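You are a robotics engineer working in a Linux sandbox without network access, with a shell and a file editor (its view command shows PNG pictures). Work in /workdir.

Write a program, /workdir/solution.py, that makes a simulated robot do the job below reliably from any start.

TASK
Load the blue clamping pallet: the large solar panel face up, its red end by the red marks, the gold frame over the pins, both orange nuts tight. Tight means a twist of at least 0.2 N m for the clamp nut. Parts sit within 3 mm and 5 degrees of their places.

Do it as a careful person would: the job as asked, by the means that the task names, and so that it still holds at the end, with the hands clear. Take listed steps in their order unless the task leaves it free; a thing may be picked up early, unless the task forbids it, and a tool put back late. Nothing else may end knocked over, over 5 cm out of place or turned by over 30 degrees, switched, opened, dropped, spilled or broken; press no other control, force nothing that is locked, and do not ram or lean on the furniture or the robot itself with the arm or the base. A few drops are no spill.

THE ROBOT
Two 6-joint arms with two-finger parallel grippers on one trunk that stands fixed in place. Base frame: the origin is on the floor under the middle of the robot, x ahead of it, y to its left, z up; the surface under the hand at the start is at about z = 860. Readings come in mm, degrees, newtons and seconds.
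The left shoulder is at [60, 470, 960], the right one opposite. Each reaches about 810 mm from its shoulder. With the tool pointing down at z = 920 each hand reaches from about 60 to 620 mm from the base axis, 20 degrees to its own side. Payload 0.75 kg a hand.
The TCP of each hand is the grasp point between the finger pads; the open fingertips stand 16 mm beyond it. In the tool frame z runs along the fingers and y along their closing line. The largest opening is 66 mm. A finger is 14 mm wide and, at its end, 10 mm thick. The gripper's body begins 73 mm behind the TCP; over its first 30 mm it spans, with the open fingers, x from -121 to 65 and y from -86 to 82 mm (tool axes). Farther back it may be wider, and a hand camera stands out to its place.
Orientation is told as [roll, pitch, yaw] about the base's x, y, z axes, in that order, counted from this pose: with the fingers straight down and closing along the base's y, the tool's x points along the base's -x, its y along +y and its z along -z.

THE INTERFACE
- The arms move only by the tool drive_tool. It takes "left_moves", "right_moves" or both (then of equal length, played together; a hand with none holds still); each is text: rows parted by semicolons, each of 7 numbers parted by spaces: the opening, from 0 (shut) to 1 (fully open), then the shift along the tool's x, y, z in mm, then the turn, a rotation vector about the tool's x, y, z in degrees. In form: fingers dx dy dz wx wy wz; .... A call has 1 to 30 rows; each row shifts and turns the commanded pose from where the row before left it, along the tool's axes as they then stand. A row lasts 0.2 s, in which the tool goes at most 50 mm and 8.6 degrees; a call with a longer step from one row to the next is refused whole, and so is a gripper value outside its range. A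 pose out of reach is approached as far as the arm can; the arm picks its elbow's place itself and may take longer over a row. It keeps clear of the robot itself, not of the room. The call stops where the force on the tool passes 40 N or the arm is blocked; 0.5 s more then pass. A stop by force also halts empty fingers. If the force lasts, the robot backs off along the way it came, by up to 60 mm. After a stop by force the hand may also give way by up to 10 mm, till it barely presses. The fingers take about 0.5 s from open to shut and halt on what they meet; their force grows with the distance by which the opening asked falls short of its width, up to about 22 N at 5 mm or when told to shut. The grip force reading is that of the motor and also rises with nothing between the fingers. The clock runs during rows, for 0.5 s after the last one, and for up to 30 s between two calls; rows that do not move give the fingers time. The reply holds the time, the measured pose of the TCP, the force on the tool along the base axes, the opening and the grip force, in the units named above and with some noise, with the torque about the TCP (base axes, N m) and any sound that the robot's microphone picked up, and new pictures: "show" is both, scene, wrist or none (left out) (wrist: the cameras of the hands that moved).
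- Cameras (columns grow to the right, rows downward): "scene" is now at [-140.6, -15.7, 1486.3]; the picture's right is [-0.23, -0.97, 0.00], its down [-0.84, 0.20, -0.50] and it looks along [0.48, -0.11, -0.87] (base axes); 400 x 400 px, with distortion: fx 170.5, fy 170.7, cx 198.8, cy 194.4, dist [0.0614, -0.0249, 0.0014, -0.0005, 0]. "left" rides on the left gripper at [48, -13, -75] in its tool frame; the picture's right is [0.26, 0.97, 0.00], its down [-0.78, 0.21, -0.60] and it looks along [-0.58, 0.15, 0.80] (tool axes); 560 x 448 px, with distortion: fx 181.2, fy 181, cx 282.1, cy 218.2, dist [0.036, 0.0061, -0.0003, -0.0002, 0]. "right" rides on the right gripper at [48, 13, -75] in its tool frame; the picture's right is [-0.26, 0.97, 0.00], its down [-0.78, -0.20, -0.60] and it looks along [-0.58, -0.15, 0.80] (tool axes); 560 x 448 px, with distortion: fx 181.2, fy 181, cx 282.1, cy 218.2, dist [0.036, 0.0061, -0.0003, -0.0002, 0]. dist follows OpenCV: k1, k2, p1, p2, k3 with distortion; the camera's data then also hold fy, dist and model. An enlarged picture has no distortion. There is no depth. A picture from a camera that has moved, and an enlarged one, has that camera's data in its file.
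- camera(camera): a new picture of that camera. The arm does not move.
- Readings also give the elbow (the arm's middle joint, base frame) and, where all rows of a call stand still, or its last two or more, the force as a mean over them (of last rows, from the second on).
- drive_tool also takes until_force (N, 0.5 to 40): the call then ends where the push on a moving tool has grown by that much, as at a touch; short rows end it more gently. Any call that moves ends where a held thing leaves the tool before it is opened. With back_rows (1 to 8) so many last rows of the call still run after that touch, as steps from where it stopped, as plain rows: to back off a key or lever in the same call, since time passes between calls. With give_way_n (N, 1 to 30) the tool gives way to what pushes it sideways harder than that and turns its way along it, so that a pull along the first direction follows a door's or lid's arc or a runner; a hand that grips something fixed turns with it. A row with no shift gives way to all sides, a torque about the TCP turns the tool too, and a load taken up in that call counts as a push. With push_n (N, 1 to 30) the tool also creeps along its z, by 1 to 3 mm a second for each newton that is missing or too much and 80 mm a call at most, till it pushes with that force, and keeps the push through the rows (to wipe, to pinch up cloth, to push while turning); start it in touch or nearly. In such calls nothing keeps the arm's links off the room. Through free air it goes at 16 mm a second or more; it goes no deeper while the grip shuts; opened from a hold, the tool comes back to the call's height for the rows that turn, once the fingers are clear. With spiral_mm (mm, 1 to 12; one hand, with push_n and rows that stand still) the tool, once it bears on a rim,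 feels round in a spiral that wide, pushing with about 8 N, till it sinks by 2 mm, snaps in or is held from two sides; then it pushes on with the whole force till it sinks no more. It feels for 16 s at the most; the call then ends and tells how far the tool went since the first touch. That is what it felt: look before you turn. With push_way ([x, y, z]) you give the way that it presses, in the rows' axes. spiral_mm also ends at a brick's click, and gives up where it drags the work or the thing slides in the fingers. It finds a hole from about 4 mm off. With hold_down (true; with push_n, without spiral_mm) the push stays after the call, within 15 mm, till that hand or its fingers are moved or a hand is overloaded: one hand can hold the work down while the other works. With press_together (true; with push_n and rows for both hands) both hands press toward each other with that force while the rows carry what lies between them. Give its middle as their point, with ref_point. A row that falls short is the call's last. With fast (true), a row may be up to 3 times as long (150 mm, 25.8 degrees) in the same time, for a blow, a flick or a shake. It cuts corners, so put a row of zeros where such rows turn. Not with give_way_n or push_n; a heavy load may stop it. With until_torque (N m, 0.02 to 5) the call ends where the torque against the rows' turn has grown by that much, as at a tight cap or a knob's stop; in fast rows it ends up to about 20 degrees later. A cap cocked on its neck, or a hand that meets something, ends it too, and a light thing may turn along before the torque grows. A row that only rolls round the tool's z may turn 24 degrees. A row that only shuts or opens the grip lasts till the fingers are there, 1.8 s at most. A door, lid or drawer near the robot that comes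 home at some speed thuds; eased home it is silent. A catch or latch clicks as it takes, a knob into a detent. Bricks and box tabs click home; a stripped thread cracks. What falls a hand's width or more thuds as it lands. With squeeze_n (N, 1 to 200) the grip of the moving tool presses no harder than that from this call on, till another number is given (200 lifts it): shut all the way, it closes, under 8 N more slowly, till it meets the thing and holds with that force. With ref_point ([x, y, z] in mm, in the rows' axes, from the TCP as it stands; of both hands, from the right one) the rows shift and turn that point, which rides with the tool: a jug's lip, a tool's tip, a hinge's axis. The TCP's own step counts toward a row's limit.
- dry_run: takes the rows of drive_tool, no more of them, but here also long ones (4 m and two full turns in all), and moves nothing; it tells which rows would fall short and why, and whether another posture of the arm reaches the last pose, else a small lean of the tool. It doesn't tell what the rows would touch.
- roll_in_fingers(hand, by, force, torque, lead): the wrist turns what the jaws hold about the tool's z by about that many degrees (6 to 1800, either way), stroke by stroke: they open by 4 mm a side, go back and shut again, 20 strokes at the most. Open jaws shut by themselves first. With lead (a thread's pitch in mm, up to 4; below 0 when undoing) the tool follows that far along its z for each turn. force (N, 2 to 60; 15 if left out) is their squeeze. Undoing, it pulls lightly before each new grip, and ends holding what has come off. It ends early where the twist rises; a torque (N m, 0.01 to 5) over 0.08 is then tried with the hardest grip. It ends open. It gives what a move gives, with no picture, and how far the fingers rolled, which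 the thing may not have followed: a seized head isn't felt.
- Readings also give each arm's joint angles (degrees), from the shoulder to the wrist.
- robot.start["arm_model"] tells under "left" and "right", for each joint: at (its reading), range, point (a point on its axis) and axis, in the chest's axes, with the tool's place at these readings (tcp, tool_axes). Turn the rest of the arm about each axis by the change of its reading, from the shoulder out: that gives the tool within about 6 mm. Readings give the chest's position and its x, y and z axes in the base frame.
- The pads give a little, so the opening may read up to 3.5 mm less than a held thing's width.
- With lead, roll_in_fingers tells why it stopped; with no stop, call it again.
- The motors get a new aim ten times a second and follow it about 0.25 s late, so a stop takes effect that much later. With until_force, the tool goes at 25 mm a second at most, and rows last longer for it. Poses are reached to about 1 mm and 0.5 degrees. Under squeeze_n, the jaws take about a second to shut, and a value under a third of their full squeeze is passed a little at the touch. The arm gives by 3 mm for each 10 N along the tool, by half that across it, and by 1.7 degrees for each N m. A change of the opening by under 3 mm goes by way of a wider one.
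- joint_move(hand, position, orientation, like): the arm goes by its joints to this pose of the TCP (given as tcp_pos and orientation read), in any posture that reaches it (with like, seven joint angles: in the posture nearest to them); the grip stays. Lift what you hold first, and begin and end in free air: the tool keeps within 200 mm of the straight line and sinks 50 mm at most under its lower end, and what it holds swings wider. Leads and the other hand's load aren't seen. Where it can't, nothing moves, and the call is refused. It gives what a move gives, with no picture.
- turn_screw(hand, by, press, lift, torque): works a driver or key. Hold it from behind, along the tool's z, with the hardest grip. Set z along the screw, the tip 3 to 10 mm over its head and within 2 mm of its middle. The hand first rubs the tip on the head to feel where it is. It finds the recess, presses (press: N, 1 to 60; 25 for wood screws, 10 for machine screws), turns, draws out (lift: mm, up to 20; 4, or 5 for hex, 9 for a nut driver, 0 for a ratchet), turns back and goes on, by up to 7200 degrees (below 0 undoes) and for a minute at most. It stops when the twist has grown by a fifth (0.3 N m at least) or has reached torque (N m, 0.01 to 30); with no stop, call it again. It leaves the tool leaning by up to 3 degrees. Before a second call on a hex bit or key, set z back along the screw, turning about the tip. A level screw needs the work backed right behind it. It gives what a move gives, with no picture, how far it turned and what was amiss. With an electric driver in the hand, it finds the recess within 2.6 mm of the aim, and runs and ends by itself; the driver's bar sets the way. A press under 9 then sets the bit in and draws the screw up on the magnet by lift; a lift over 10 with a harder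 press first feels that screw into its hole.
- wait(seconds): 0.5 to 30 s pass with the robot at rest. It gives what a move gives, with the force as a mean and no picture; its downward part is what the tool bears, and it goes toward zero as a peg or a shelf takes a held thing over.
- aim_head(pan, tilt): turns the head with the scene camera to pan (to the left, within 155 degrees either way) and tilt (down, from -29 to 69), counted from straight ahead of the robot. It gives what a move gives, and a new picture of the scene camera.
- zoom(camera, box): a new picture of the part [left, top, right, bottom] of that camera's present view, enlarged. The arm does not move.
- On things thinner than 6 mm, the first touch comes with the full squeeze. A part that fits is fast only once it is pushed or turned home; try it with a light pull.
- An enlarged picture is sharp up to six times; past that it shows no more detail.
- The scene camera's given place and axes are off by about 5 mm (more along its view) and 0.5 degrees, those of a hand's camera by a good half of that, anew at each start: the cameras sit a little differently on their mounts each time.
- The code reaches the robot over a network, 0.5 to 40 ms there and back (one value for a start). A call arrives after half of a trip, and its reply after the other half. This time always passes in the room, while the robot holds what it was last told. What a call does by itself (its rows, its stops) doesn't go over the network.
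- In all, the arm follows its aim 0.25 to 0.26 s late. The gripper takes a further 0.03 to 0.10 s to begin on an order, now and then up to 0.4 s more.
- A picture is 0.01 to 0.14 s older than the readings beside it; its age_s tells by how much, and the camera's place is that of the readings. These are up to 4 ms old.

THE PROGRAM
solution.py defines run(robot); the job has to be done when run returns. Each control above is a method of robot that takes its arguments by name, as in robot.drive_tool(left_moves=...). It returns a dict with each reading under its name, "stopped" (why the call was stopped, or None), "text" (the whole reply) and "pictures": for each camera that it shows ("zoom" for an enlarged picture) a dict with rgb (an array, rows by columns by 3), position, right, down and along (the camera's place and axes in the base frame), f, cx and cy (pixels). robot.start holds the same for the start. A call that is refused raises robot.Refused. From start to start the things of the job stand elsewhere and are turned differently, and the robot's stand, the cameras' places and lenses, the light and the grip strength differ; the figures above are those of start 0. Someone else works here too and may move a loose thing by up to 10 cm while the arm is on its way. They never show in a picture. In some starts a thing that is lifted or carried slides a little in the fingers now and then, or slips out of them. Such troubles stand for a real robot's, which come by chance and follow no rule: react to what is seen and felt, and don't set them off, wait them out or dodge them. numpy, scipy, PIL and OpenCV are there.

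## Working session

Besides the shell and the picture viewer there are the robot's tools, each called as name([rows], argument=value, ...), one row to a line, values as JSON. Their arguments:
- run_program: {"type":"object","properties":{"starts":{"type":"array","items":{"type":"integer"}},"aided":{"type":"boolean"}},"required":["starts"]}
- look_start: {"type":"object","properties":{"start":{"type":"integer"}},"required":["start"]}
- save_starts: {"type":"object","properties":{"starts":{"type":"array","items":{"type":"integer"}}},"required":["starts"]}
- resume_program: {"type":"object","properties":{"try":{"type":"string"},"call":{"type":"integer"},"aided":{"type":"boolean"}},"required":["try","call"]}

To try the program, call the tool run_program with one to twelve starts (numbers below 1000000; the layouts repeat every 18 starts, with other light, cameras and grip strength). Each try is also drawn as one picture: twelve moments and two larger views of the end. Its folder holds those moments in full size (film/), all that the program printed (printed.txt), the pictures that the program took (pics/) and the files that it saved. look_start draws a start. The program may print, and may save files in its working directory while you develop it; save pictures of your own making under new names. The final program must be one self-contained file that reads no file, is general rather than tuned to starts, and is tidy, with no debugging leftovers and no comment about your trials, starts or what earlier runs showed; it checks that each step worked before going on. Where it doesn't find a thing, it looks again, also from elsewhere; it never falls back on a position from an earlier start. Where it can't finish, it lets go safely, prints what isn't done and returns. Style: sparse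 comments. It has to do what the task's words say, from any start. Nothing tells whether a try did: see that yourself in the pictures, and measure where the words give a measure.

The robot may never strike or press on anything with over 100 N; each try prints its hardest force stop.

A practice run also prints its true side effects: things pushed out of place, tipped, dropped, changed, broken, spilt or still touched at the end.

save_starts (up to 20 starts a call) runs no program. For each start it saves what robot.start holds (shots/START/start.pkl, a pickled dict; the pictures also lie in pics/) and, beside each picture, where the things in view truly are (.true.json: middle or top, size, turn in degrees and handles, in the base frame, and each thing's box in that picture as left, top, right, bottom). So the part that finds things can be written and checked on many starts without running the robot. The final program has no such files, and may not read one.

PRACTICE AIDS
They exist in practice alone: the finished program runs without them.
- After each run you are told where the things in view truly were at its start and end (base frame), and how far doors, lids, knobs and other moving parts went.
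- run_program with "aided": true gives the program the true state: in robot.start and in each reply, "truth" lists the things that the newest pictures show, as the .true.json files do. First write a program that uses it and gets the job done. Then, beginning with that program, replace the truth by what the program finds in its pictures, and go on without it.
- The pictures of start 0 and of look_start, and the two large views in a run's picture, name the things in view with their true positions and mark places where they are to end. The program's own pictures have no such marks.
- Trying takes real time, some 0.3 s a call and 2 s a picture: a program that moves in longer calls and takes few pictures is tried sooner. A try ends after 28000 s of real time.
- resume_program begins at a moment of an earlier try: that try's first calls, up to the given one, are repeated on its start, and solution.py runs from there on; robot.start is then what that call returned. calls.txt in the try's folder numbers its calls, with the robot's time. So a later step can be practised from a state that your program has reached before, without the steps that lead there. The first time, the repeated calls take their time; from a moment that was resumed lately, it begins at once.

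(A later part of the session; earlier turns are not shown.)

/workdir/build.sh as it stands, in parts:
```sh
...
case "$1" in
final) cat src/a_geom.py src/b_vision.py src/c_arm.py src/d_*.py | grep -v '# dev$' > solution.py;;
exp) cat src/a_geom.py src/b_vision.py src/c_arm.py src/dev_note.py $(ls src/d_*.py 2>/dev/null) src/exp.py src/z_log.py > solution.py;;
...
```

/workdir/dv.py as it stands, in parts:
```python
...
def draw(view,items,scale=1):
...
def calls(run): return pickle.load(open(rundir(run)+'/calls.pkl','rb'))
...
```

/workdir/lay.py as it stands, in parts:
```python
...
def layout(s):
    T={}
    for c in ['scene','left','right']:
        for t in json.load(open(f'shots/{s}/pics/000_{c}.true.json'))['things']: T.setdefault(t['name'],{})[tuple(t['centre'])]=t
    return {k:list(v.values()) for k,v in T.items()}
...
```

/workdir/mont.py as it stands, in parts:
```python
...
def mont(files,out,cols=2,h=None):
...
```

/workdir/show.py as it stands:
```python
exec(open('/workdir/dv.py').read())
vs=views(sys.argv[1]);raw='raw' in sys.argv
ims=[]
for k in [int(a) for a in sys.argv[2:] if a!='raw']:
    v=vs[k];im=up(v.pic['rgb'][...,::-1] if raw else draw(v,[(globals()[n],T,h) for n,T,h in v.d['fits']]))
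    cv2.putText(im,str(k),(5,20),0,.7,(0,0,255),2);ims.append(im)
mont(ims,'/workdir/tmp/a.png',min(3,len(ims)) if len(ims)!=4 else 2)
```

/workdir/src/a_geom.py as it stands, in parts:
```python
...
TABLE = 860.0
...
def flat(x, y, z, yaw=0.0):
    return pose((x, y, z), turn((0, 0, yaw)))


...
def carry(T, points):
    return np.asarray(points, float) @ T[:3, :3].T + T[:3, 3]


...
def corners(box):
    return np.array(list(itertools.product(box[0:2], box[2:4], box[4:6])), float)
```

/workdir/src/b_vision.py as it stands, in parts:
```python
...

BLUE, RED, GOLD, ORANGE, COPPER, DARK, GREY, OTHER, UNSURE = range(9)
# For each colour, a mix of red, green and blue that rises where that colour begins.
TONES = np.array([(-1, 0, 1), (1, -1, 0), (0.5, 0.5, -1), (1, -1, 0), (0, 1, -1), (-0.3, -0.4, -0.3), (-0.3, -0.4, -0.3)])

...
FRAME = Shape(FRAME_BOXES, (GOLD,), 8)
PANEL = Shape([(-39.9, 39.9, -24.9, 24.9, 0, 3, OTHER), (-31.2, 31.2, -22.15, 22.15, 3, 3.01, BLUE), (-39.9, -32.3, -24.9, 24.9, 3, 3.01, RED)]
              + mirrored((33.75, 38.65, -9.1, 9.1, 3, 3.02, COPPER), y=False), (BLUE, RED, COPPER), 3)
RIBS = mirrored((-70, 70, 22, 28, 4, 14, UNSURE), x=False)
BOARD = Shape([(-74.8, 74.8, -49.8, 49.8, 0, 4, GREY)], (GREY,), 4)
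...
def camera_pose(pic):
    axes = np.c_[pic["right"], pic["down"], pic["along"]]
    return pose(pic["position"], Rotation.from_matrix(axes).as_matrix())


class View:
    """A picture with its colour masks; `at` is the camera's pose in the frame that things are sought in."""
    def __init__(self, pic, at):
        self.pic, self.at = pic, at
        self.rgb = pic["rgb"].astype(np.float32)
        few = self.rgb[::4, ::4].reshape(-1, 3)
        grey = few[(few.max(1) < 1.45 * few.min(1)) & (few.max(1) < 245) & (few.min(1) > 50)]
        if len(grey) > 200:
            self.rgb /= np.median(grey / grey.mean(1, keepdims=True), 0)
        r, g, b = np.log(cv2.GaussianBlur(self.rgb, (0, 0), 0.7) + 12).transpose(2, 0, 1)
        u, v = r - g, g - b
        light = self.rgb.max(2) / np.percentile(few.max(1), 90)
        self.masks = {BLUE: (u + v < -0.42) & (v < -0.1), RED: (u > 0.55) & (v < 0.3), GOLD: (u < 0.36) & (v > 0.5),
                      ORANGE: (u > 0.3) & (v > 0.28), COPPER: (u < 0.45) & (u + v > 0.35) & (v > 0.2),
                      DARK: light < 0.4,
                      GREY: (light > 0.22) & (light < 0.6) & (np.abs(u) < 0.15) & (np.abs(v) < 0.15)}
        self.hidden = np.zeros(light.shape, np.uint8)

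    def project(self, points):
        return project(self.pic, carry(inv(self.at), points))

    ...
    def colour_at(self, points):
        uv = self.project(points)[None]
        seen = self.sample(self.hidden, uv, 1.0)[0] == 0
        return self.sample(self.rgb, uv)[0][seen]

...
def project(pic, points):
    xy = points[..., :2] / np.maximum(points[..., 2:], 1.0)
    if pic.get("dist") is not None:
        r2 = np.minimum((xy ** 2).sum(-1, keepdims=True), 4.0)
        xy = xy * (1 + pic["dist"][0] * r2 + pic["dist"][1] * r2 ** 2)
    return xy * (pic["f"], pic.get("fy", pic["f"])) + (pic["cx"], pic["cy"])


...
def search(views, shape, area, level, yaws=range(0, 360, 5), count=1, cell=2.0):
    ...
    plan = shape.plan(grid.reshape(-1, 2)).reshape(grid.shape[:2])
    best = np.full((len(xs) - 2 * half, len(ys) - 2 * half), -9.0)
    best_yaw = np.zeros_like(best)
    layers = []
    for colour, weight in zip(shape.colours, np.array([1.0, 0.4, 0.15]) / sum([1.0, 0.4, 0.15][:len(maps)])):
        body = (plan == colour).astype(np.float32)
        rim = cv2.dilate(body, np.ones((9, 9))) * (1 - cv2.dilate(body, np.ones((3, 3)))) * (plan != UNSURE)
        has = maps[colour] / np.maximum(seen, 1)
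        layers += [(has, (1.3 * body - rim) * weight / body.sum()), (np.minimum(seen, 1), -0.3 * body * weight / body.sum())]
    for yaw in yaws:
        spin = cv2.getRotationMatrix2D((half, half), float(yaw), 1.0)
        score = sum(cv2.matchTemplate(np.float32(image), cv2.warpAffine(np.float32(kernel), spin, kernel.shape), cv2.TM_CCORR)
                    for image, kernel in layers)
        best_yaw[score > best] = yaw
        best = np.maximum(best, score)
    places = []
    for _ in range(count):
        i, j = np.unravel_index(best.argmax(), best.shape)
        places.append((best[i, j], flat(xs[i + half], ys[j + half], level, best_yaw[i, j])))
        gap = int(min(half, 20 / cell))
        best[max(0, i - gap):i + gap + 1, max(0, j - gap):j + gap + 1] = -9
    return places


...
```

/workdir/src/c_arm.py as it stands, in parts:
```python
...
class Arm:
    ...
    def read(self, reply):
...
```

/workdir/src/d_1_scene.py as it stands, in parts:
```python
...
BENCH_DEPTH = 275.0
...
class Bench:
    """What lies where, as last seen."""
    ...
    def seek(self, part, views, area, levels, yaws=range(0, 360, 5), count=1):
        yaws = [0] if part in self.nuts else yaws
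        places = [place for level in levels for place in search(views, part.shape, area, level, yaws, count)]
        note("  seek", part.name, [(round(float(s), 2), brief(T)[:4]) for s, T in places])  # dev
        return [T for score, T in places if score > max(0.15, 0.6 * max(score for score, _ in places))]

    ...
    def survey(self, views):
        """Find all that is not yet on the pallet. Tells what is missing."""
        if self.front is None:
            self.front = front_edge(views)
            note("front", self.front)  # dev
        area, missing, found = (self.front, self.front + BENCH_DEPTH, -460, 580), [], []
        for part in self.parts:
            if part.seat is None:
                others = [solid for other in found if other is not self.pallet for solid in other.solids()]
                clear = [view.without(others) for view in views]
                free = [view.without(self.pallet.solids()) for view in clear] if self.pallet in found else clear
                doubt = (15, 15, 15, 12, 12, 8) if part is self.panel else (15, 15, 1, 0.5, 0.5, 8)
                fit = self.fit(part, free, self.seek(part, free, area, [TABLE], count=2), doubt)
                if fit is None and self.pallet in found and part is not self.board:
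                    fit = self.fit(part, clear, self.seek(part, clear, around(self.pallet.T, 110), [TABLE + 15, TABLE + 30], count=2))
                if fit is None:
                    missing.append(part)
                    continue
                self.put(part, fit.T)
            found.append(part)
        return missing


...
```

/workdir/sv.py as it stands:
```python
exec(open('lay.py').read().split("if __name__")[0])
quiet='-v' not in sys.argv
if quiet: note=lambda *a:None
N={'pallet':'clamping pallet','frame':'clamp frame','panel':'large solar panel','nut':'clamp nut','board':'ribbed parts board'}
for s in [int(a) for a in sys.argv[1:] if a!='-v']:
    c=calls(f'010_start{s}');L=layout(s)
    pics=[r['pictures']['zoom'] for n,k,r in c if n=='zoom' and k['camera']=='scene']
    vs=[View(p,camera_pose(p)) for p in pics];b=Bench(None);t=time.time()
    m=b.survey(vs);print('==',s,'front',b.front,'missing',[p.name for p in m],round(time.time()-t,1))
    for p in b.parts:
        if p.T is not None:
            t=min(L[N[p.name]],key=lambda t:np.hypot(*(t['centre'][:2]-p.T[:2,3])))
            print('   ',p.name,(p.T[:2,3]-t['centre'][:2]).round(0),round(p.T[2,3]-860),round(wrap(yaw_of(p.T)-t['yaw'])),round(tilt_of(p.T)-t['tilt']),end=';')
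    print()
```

```bash
cd /workdir && python3 - <<'E'
import re
s=open('src/b_vision.py').read()
s=s.replace("BLUE, RED, GOLD, ORANGE, COPPER, DARK, GREY, OTHER, UNSURE = range(9)","BLUE, CELLS, RED, GOLD, ORANGE, COPPER, DARK, GREY, OTHER, UNSURE = range(10)")
s=s.replace("TONES = np.array([(-1, 0, 1), (1, -1, 0), (0.5, 0.5, -1), (1, -1, 0), (0, 1, -1), (-0.3, -0.4, -0.3), (-0.3, -0.4, -0.3)])","TONES = np.array([(-1, 0, 1), (-1, 0, 1), (1, -1, 0), (0.5, 0.5, -1), (1, -1, 0), (0, 1, -1), (-0.3, -0.4, -0.3), (-0.3, -0.4, -0.3)])")
s=s.replace("(-31.2, 31.2, -22.15, 22.15, 3, 3.01, BLUE)","(-31.2, 31.2, -22.15, 22.15, 3, 3.01, CELLS)").replace("(BLUE, RED, COPPER), 3)","(CELLS, RED, COPPER), 3)")
s=s.replace("self.masks = {BLUE: (u + v < -0.42) & (v < -0.1), RED: (u > 0.55) & (v < 0.3), GOLD: (u < 0.36) & (v > 0.5),\n                      ORANGE: (u > 0.3) & (v > 0.28), COPPER: (u < 0.45) & (u + v > 0.35) & (v > 0.2),\n                      DARK: light < 0.4,",
"self.masks = {BLUE: (u + v < -0.42) & (v < -0.1), CELLS: (u + v < -0.22) & (v < -0.13), RED: (u > 0.4) & (v < 0.3 * u),\n                      GOLD: (u < 0.36) & (v > 0.5), ORANGE: (u > 0.3) & (v > 0.28),\n                      COPPER: (u < 0.45) & (u + v > 0.28) & (v > 0.16), DARK: light < 0.4,")
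open('src/b_vision.py','w').write(s)
s=open('src/d_1_scene.py').read()
s=s.replace("area, missing, found = (self.front, self.front + BENCH_DEPTH, -460, 580), [], []\n        for part in self.parts:\n","missing, found = [], []\n        for part in self.parts:\n            area = (self.front + 0.9 * part.half[1], self.front + BENCH_DEPTH, -420, 580)\n")
s=s.replace("self.seek(part, free, area, [TABLE], count=2)","self.seek(part, free, area, [TABLE], count=4)")
open('src/d_1_scene.py','w').write(s)
s=open('show.py').read().replace("(globals()[n],T,h)","(globals()[n] if isinstance(n,str) else n,T,h)")
open('show.py','w').write(s)
E
python3 sv.py 0 1 2 3 4 5 8 9 15 16; python3 - <<'E'
exec(open('/workdir/lay.py').read().split("if __name__")[0])
for k,v in layout(0).items(): print(k,{a:b for a,b in v[0].items() if a not in('name','box')})
ims=[]
for s in (0,3,8,15,9,16):
    c=calls(f'010_start{s}')
    pics=[r['pictures']['zoom'] for n,k,r in c if n=='zoom' and k['camera']=='scene']
    p=pics[2];v=View(p,camera_pose(p));im=p['rgb'][...,::-1].copy()
    for y in (200,300,400,500): 
        a=v.project(np.array([[240,y,860.],[600,y,860.]])).astype(int);cv2.line(im,tuple(a[0]),tuple(a[1]),(0,0,255),1)
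    ims.append(im)
mont(ims,'/workdir/tmp/a.png',3)
E
```

```text
== 0 front 232.0 missing [] 2.5
    pallet [-1. -5.] -1 0 1;    frame [-3. -6.] -1 0 0;    panel [ 1. -6.] 11 -1 0;    nut [-2. -8.] 0 -17 0;    nut [-2. -8.] 0 43 0;    board [-4. -4.] 1 180 1;
== 1 front 337.0 missing [] 2.4
    pallet [ 4. -2.] 0 0 0;    frame [ 4. -2.] 1 1 0;    panel [ 4. -3.] 12 -1 -5;    nut [ 5. -1.] 0 30 0;    nut [ 5. -1.] 0 63 0;    board [ 6. -3.] 0 180 0;
== 2 front 296.0 missing [] 2.2
    pallet [13. -1.] 1 -1 1;    frame [10.  0.] 1 0 1;    panel [15. -4.] 1 0 -1;    nut [14.  1.] 0 102 0;    nut [13.  2.] 0 -117 0;    board [-9. -4.] 0 176 1;
== 3 front 240.0 missing [] 2.2
    pallet [7. 2.] 0 0 0;    frame [6. 2.] 1 0 1;    panel [8. 2.] 14 0 -1;    nut [7. 3.] 0 175 0;    nut [8. 3.] 0 -2 0;    board [6. 4.] 1 -179 2;
== 4 front 370.0 missing [] 2.3
    pallet [-13.  -3.] -1 0 1;    frame [-14.  -5.] -1 1 1;    panel [ 1. -5.] 0 0 0;    nut [-14.  -7.] 0 -141 0;    nut [-12.  -8.] 0 140 0;    board [-27.  -2.] 0 179 0;
== 5 front 231.0 missing ['board'] 2.4
    pallet [-1. 10.] -1 1 1;    frame [-4.  9.] 0 1 0;    panel [7. 9.] 2 1 1;    nut [-3.  8.] 0 -91 0;    nut [-2.  8.] 0 -173 0;
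== 8 front 333.0 missing [] 2.2
    pallet [-2.  9.] 0 0 0;    frame [-1. 10.] 1 0 1;    panel [8. 3.] -2 0 0;    nut [ 2. 13.] 0 136 0;    nut [ 0. 12.] 0 -92 0;    board [-3. 10.] 0 179 1;
== 9 front 335.0 missing [] 2.2
    pallet [ 1. -6.] 0 -1 0;    frame [ 4. -4.] 1 -1 1;    panel [ 2. -7.] 7 0 1;    nut [ 5. -2.] 0 143 0;    nut [ 7. -2.] 0 -171 0;    board [-2. -8.] 1 0 2;
== 15 front 230.0 missing [] 2.2
    pallet [-2. -3.] -1 0 1;    frame [-4. -8.] -1 0 1;    panel [ 8. -7.] -7 -1 -1;    nut [ -6. -10.] 0 -67 0;    nut [-1. -8.] 0 -164 0;    board [-2. -1.] 0 -180 1;
== 16 front 229.0 missing [] 2.4
    pallet [-4. -0.] -1 -1 1;    frame [-3. -1.] 0 -1 0;    panel [-2. -1.] 3 -1 0;    nut [ 1. -1.] 0 -85 0;    nut [-1. -2.] 0 119 0;    board [-8.  1.] 1 -1 1;
clamping pallet {'centre': [358.0, -75.0, 878.0], 'size': [156.0, 85.0, 36.0], 'yaw': 7.0, 'tilt': 0, 'foot_top_z': [860.0, 896.0]}
large solar panel {'centre': [311.0, -206.0, 875.0], 'size': [80.0, 50.0, 3.0], 'yaw': -82.0, 'tilt': 22, 'foot_top_z': [862.0, 889.0]}
clamp frame {'centre': [420.0, 52.0, 864.0], 'size': [148.0, 56.0, 8.0], 'yaw': -8.0, 'tilt': 0, 'foot_top_z': [860.0, 868.0]}
clamp nut {'centre': [450.0, 145.0, 867.0], 'size': [25.0, 25.0, 14.0], 'yaw': 6.0, 'tilt': 0, 'foot_top_z': [860.0, 874.0]}
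ribbed parts board {'centre': [338.0, -259.0, 867.0], 'size': [150.0, 100.0, 14.0], 'yaw': -92.0, 'tilt': 0, 'foot_top_z': [860.0, 874.0]}
emergency stop button {'centre': [575.0, -130.0, 939.0], 'handles': [[575.0, -130.0, 945.0]], 'moves': 'slides', 'axis': [0.0, 0.0, -1.0], 'now': 0.0, 'shut_open': [0.0, 8.0]}
wiping sponge {'centre': [550.0, -222.0, 871.0], 'corners': [[574.0, -248.0, 871.0], [567.0, -192.0, 871.0], [527.0, -196.0, 871.0], [533.0, -252.0, 871.0]], 'top_z': 882.0}
main switch {'centre': [575.0, -65.0, 923.0], 'handles': [[575.0, -65.0, 929.0]], 'moves': 'turns', 'axis': [0.0, 0.0, -1.0], 'pivot': [575.0, -65.0, 912.0], 'now': 90.0, 'shut_open': [0.0, 90.0]}
ink pad {'centre': [553.0, -300.0, 865.0], 'size': [64.0, 46.0, 11.0], 'yaw': -90.0, 'tilt': 0, 'foot_top_z': [860.0, 870.0]}
reset button {'centre': [575.0, -10.0, 917.0], 'handles': [[575.0, -10.0, 921.0]], 'moves': 'slides', 'axis': [0.0, 0.0, -1.0], 'now': -0.0, 'shut_open': [0.0, 4.0]}
belt switch {'centre': [575.0, 155.0, 924.0], 'handles': [[575.0, 155.0, 929.0]], 'moves': 'turns', 'axis': [0.0, 0.0, -1.0], 'pivot': [575.0, 155.0, 912.0], 'now': 50.0, 'shut_open': [0.0, 100.0]}
stopper switch {'centre': [575.0, 100.0, 924.0], 'handles': [[575.0, 100.0, 929.0]], 'moves': 'turns', 'axis': [0.0, 0.0, -1.0], 'pivot': [575.0, 100.0, 912.0], 'now': 0.0, 'shut_open': [0.0, 90.0]}
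rubber stamp {'centre': [555.0, -362.0, 890.0], 'size': [40.0, 26.0, 60.0], 'yaw': -2.0, 'tilt': 0, 'foot_top_z': [860.0, 920.0]}
clamp switch {'centre': [575.0, 45.0, 924.0], 'handles': [[575.0, 45.0, 929.0]], 'moves': 'turns', 'axis': [0.0, 0.0, -1.0], 'pivot': [575.0, 45.0, 912.0], 'now': 0.0, 'shut_open': [0.0, 90.0]}
antistatic brush {'centre': [692.0, -222.0, 869.0], 'size': [120.0, 18.0, 24.0], 'yaw': 10.0, 'tilt': 90, 'foot_top_z': [860.0, 878.0]}
```

View /workdir/tmp/a.png

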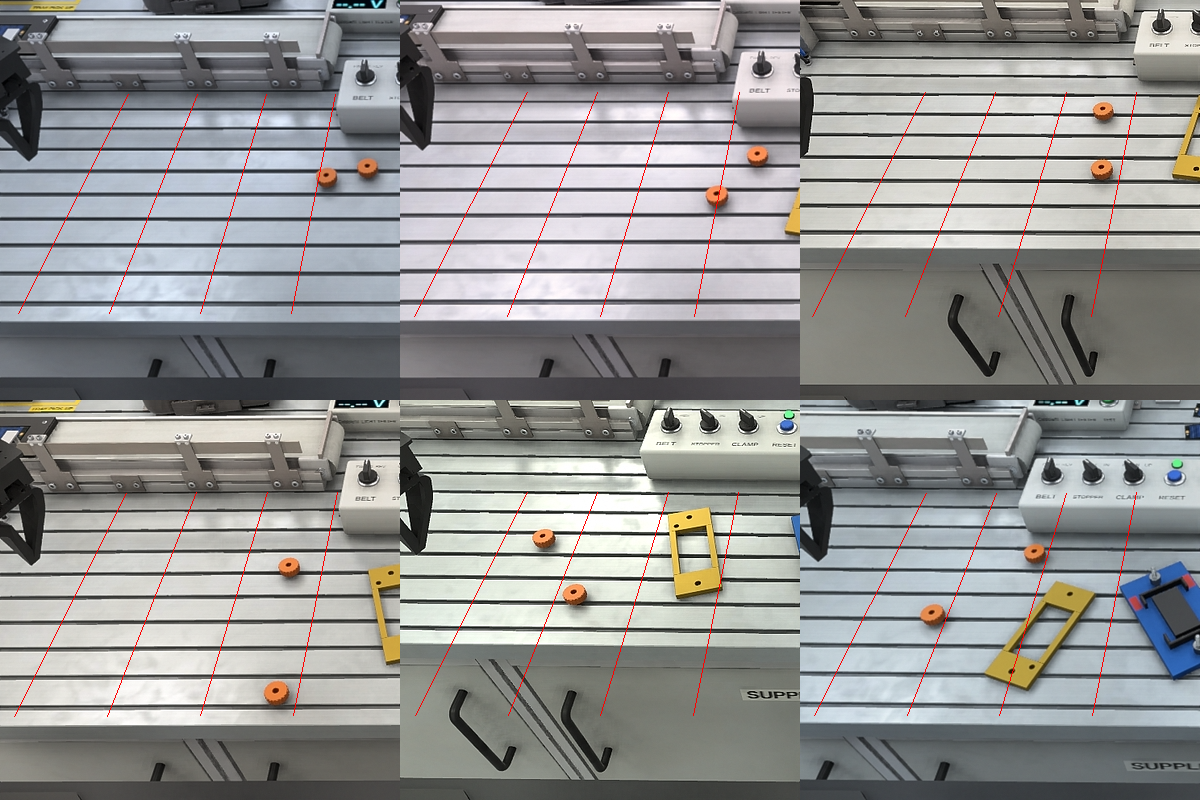

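```bash
cd /workdir && cat > tmp/bd.py <<'E'
exec(open('/workdir/lay.py').read().split("if __name__")[0])
ims=[]
for s in map(int,sys.argv[1:]):
    c=calls(f'010_start{s}')
    pics=[r['pictures']['zoom'] for n,k,r in c if n=='zoom' and k['camera']=='scene']
    vs=[View(p,camera_pose(p)) for p in pics];b=Bench(None)
    _n=note
    def note(*a):
        if 'board' in a: _n(*a)
    b.survey(vs);note=_n
    v=vs[0]
    ims+= [draw(v,[(BOARD,b.board.T)] if b.board.T is not None else []),np.dstack([v.masks[GREY]]*3).astype(np.uint8)*255]
    t=layout(s)['ribbed parts board'][0];T=flat(*t['centre'][:2],TABLE,t['yaw'])
    ref=np.percentile(v.rgb[::4,::4].reshape(-1,3).max(1),90)
    print(s,t['centre'],t['yaw'],np.percentile(v.colour_at(carry(T,[(x,y,4) for x in range(-60,61,10) for y in range(-40,41,10)])).max(1)/ref,[10,50,90]))
mont(ims,'/workdir/tmp/a.png',4)
E
python3 tmp/bd.py 2 4 5 16
```

```text
Traceback (most recent call last):
  File "/workdir/tmp/bd.py", line 10, in <module>
    b.survey(vs);note=_n
    ~~~~~~~~^^^^
  File "d_1_scene", line 123, in survey
  File "d_1_scene", line 86, in fit
  File "/workdir/tmp/bd.py", line 9, in note
    if 'board' in a: _n(*a)
       ^^^^^^^^^^^^
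ValueError: The truth value of an array with more than one element is ambiguous. Use a.any() or a.all()
```

View /workdir/tmp/a.png

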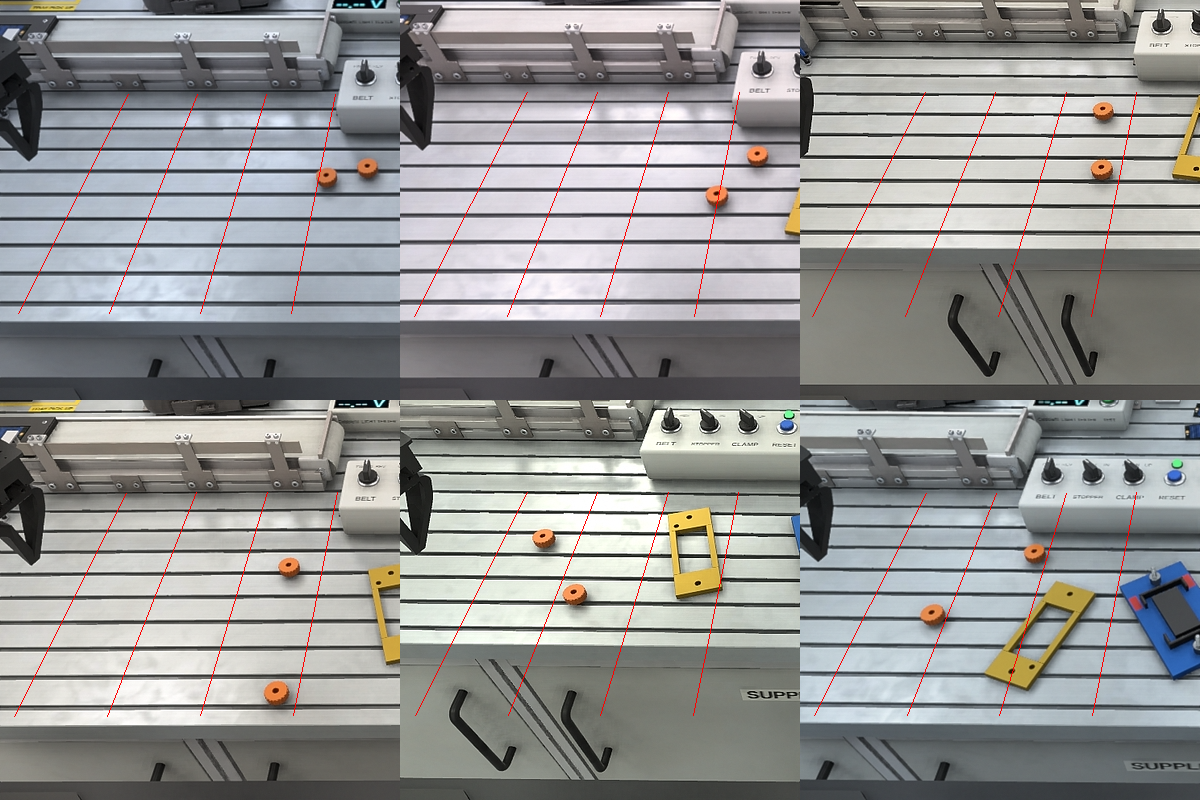

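```bash
cd /workdir && sed -i "s/if 'board' in a/if str(a[1])=='board'/" tmp/bd.py && python3 tmp/bd.py 2 4 5 16
```

```text
#0   seek board [(0.91, array([ 416.82, -218.  ,    0.  ,  -85.  ])), (0.73, array([ 394.82, -220.  ,    0.  ,   90.  ])), (0.72, array([ 414.82, -196.  ,    0.  ,  -85.  ])), (0.71, array([ 418.82, -240.  ,    0.  ,  100.  ]))]
#0   fit board -1 355 0.77 [ 397.75 -220.32   -0.04   92.64    0.46    0.2 ] [0.46 0.93 0.97 0.33 0.41 0.56]
2 [407.0, -216.0, 867.0] -83.0 [0.31 0.47 0.52]
#0   seek board [(0.6, array([ 500.82, -216.  ,    0.  ,   90.  ])), (0.43, array([ 470.82, -216.  ,    0.  ,   90.  ])), (0.42, array([ 522.82, -216.  ,    0.  ,   90.  ])), (0.42, array([ 500.82, -194.  ,    0.  ,   90.  ]))]
#0   fit board -1 230 0.81 [ 476.86 -216.52   -0.09   91.23    0.37   -0.01] [0.65 0.99 0.99 0.29 0.45 0.5 ]
4 [504.0, -215.0, 867.0] -88.0 [0.22 0.48 0.66]
#0   seek board [(0.78, array([ 275.82, -356.  ,    0.  ,    0.  ])), (0.77, array([ 297.82, -356.  ,    0.  ,    0.  ])), (0.74, array([ 275.82, -382.  ,    0.  ,   90.  ])), (0.71, array([ 297.82, -378.  ,    0.  , -150.  ]))]
#0   fit board -1 108 0.33 [ 295.83 -356.31   -0.      0.75   -0.     -0.  ] [1.22 0.58 1.   0.5  0.5  0.36]
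5 [393.0, -202.0, 867.0] -78.0 [0.21 0.48 0.56]
#0   seek board [(0.78, array([353.82, -96.  ,   0.  , -60.  ])), (0.61, array([ 331.82, -108.  ,    0.  ,  120.  ])), (0.6, array([343.82, -74.  ,   0.  , 120.  ])), (0.59, array([ 367.82, -118.  ,    0.  ,  -60.  ]))]
#0   fit board -1 417 0.89 [354.96 -94.54   0.76 -59.84  -0.61  -0.17] [0.48 0.51 0.91 0.27 0.25 0.18]
16 [363.0, -96.0, 867.0] -59.0 [0.19 0.47 0.52]
```

View /workdir/tmp/a.png

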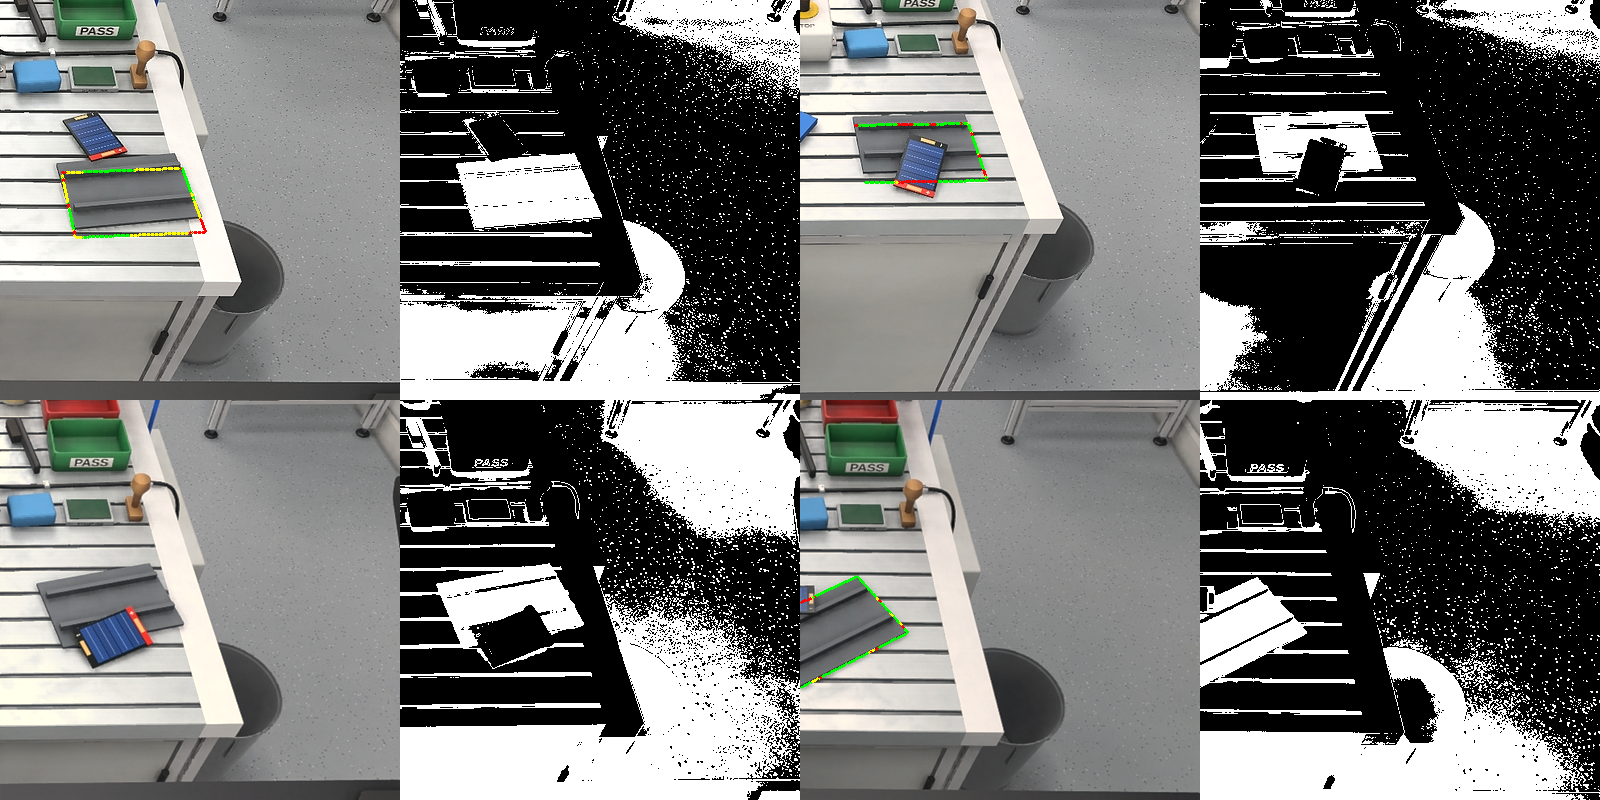

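```bash
cd /workdir && python3 - <<'E'
s=open('src/b_vision.py').read()
s=s.replace("""        layers += [(has, (1.3 * body - rim) * weight / body.sum()), (np.minimum(seen, 1), -0.3 * body * weight / body.sum())]""",
"""        body, rim = body * weight / body.sum(), rim * weight / min(body.sum(), 1.4 * rim.sum())
        layers += [(has, 1.3 * body - rim), (np.minimum(seen, 1), -0.3 * body)]""")
s=s.replace("gap = int(min(half, 20 / cell))","gap = int(max(shape.corners[:, 1].max(), 20) / cell)")
open('src/b_vision.py','w').write(s)
s=open('src/d_1_scene.py').read()
s=s.replace("[TABLE], count=4)","[TABLE], count=3)")
open('src/d_1_scene.py','w').write(s)
E
python3 sv.py 0 1 2 3 4 5 8 9 15 16 | grep -v ==; python3 sv.py 4 5 9 15 -v | grep seek
```

```text
    pallet [-1. -5.] -1 0 1;    frame [-3. -6.] -1 0 0;    panel [ 1. -6.] 11 -1 0;    nut [-2. -8.] 0 -17 0;    nut [-2. -8.] 0 43 0;    board [-4. -4.] 1 180 1;
    pallet [ 4. -2.] 0 0 0;    frame [ 4. -2.] 1 1 0;    panel [ 4. -3.] 12 -1 -5;    nut [ 5. -1.] 0 30 0;    nut [ 5. -1.] 0 63 0;    board [ 6. -3.] 0 180 0;
    pallet [13. -1.] 1 -1 1;    frame [10.  0.] 1 0 1;    panel [15. -4.] 1 0 -1;    nut [14.  1.] 0 102 0;    nut [13.  2.] 0 -117 0;    board [ 6. -1.] 0 -1 0;
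    pallet [7. 2.] 0 0 0;    frame [6. 2.] 1 0 1;    panel [8. 2.] 14 0 -1;    nut [7. 3.] 0 175 0;    nut [8. 3.] 0 -2 0;    board [6. 4.] 1 -179 2;
    pallet [-13.  -3.] -1 0 1;    frame [-14.  -5.] -1 1 1;    panel [ 1. -5.] 0 0 0;    nut [-14.  -7.] 0 -141 0;    nut [-12.  -8.] 0 140 0;    board [-3. -1.] 0 179 0;
    pallet [-1. 10.] -1 1 1;    frame [-4.  9.] 0 1 0;    panel [7. 9.] 2 1 1;    nut [-3.  8.] 0 -91 0;    nut [-2.  8.] 0 -173 0;    board [ 0. 12.] 1 -179 0;
    pallet [-2.  9.] 0 0 0;    frame [-1. 10.] 1 0 1;    panel [8. 3.] -2 0 0;    nut [ 2. 13.] 0 136 0;    nut [ 0. 12.] 0 -92 0;    board [-3. 10.] 0 179 1;
    pallet [ 1. -6.] 0 -1 0;    frame [ 4. -4.] 1 -1 1;    panel [ 2. -7.] 7 0 1;    nut [ 5. -2.] 0 143 0;    nut [ 7. -2.] 0 -171 0;    board [-2. -8.] 1 0 2;
    pallet [-2. -3.] -1 0 1;    frame [-4. -8.] -1 0 1;    panel [ 8. -7.] -7 -1 -1;    nut [ -6. -10.] 0 -67 0;    nut [-1. -8.] 0 -164 0;    board [-2. -1.] 0 -180 1;
    pallet [-4. -0.] -1 -1 1;    frame [-3. -1.] 0 -1 0;    panel [-2. -1.] 3 -1 0;    nut [ 1. -1.] 0 -85 0;    nut [-1. -2.] 0 119 0;    board [-8.  1.] 1 -1 1;
#0   seek pallet [(0.47, array([ 538.07,   -6.  ,    0.  , -125.  ])), (0.08, array([ 484.07,   24.  ,    0.  , -115.  ])), (0.05, array([542.07, -52.  ,   0.  , 145.  ]))]
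#0   seek frame [(0.93, array([547.02, 164.  ,   0.  ,   0.  ])), (0.19, array([435.02, 166.  ,   0.  ,   0.  ])), (0.16, array([595.02, 100.  ,   0.  ,  90.  ]))]
#0   seek panel [(0.61, array([ 450.41, -216.  ,    0.  ,  -25.  ])), (0.25, array([ 476.41, -224.  ,    0.  ,  -20.  ])), (0.05, array([ 424.41, -208.  ,    0.  ,  165.  ]))]
#0   seek nut [(0.88, array([405.48, 260.  ,   0.  ,   0.  ])), (0.86, array([469.48, 244.  ,   0.  ,   0.  ])), (0.0, array([ 457.48, -218.  ,    0.  ,    0.  ]))]
#0   seek nut [(0.88, array([405.48, 260.  ,   0.  ,   0.  ])), (0.0, array([ 457.48, -218.  ,    0.  ,    0.  ])), (0.0, array([469.48, 164.  ,   0.  ,   0.  ]))]
#0   seek board [(0.51, array([ 500.82, -216.  ,    0.  ,   90.  ])), (0.27, array([ 488.82, -166.  ,    0.  ,  -15.  ])), (0.23, array([ 490.82, -266.  ,    0.  , -165.  ]))]
#0   seek pallet [(0.68, array([ 331.07,   50.  ,    0.  , -115.  ])), (0.13, array([365.07, 124.  ,   0.  ,  65.  ])), (0.09, array([ 273.07,   66.  ,    0.  , -100.  ]))]
#0   seek frame [(0.94, array([418.02, 220.  ,   0.  ,  -5.  ])), (0.19, array([308.02, 230.  ,   0.  , 175.  ])), (0.15, array([ 360.02,  158.  ,    0.  , -100.  ]))]
#0   seek panel [(0.62, array([ 347.41, -188.  ,    0.  ,  110.  ])), (0.17, array([ 321.41, -192.  ,    0.  ,   95.  ])), (0.06, array([ 339.41, -162.  ,    0.  ,   25.  ]))]
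#0   seek nut [(0.92, array([326.48, 296.  ,   0.  ,   0.  ])), (0.91, array([282.48, 236.  ,   0.  ,   0.  ])), (0.0, array([348.48, 218.  ,   0.  ,   0.  ]))]
#0   seek nut [(0.91, array([282.48, 236.  ,   0.  ,   0.  ])), (0.0, array([360.48, 232.  ,   0.  ,   0.  ])), (0.0, array([290.48,  36.  ,   0.  ,   0.  ]))]
#0   seek board [(0.61, array([ 393.82, -190.  ,    0.  ,  105.  ])), (0.49, array([ 299.82, -356.  ,    0.  ,    0.  ])), (0.32, array([ 275.82, -406.  ,    0.  ,   10.  ]))]
#0   seek pallet [(0.67, array([477.07,  60.  ,   0.  ,  15.  ])), (0.22, array([ 397.07,   40.  ,    0.  , -165.  ])), (0.14, array([ 521.07,   72.  ,    0.  , -165.  ]))]
#0   seek frame [(0.9, array([ 478.02,  240.  ,    0.  , -165.  ])), (0.19, array([370.02, 212.  ,   0.  ,  15.  ])), (0.18, array([ 588.02,  270.  ,    0.  , -165.  ]))]
#0   seek panel [(0.59, array([ 441.41, -102.  ,    0.  , -155.  ])), (0.22, array([ 415.41, -112.  ,    0.  ,   25.  ])), (0.03, array([467.41, -94.  ,   0.  ,  15.  ]))]
#0   seek nut [(0.89, array([400.48, 370.  ,   0.  ,   0.  ])), (0.89, array([496.48, 438.  ,   0.  ,   0.  ])), (0.0, array([398.48, -96.  ,   0.  ,   0.  ]))]
#0   seek nut [(0.89, array([496.48, 438.  ,   0.  ,   0.  ])), (0.0, array([398.48, -96.  ,   0.  ,   0.  ])), (0.0, array([428.48, 234.  ,   0.  ,   0.  ]))]
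#0   seek board [(0.5, array([ 493.82, -130.  ,    0.  ,  -70.  ])), (0.31, array([ 505.82, -180.  ,    0.  ,  -75.  ])), (0.26, array([609.82, 256.  ,   0.  ,  95.  ]))]
#0   seek pallet [(0.64, array([398.07, -72.  ,   0.  ,  65.  ])), (0.12, array([ 362.07, -146.  ,    0.  , -115.  ])), (0.08, array([348.07, -40.  ,   0.  ,  50.  ]))]
#0   seek frame [(0.93, array([379.02,  96.  ,   0.  ,  15.  ])), (0.19, array([ 271.02,   68.  ,    0.  , -165.  ])), (0.18, array([487.02, 124.  ,   0.  ,  15.  ]))]
#0   seek panel [(0.71, array([ 342.41, -282.  ,    0.  ,   65.  ])), (0.07, array([ 334.41, -308.  ,    0.  , -105.  ])), (0.03, array([ 368.41, -292.  ,    0.  ,   80.  ]))]
#0   seek nut [(0.88, array([261.48, 220.  ,   0.  ,   0.  ])), (0.87, array([445.48, 238.  ,   0.  ,   0.  ])), (0.0, array([ 329.48, -272.  ,    0.  ,    0.  ]))]
#0   seek nut [(0.88, array([261.48, 220.  ,   0.  ,   0.  ])), (0.0, array([ 329.48, -272.  ,    0.  ,    0.  ])), (0.0, array([347.48, -92.  ,   0.  ,   0.  ]))]
#0   seek board [(0.61, array([ 390.82, -300.  ,    0.  ,   65.  ])), (0.28, array([488.82, 106.  ,   0.  ,  90.  ])), (0.28, array([ 410.82, -250.  ,    0.  ,   90.  ]))]
```

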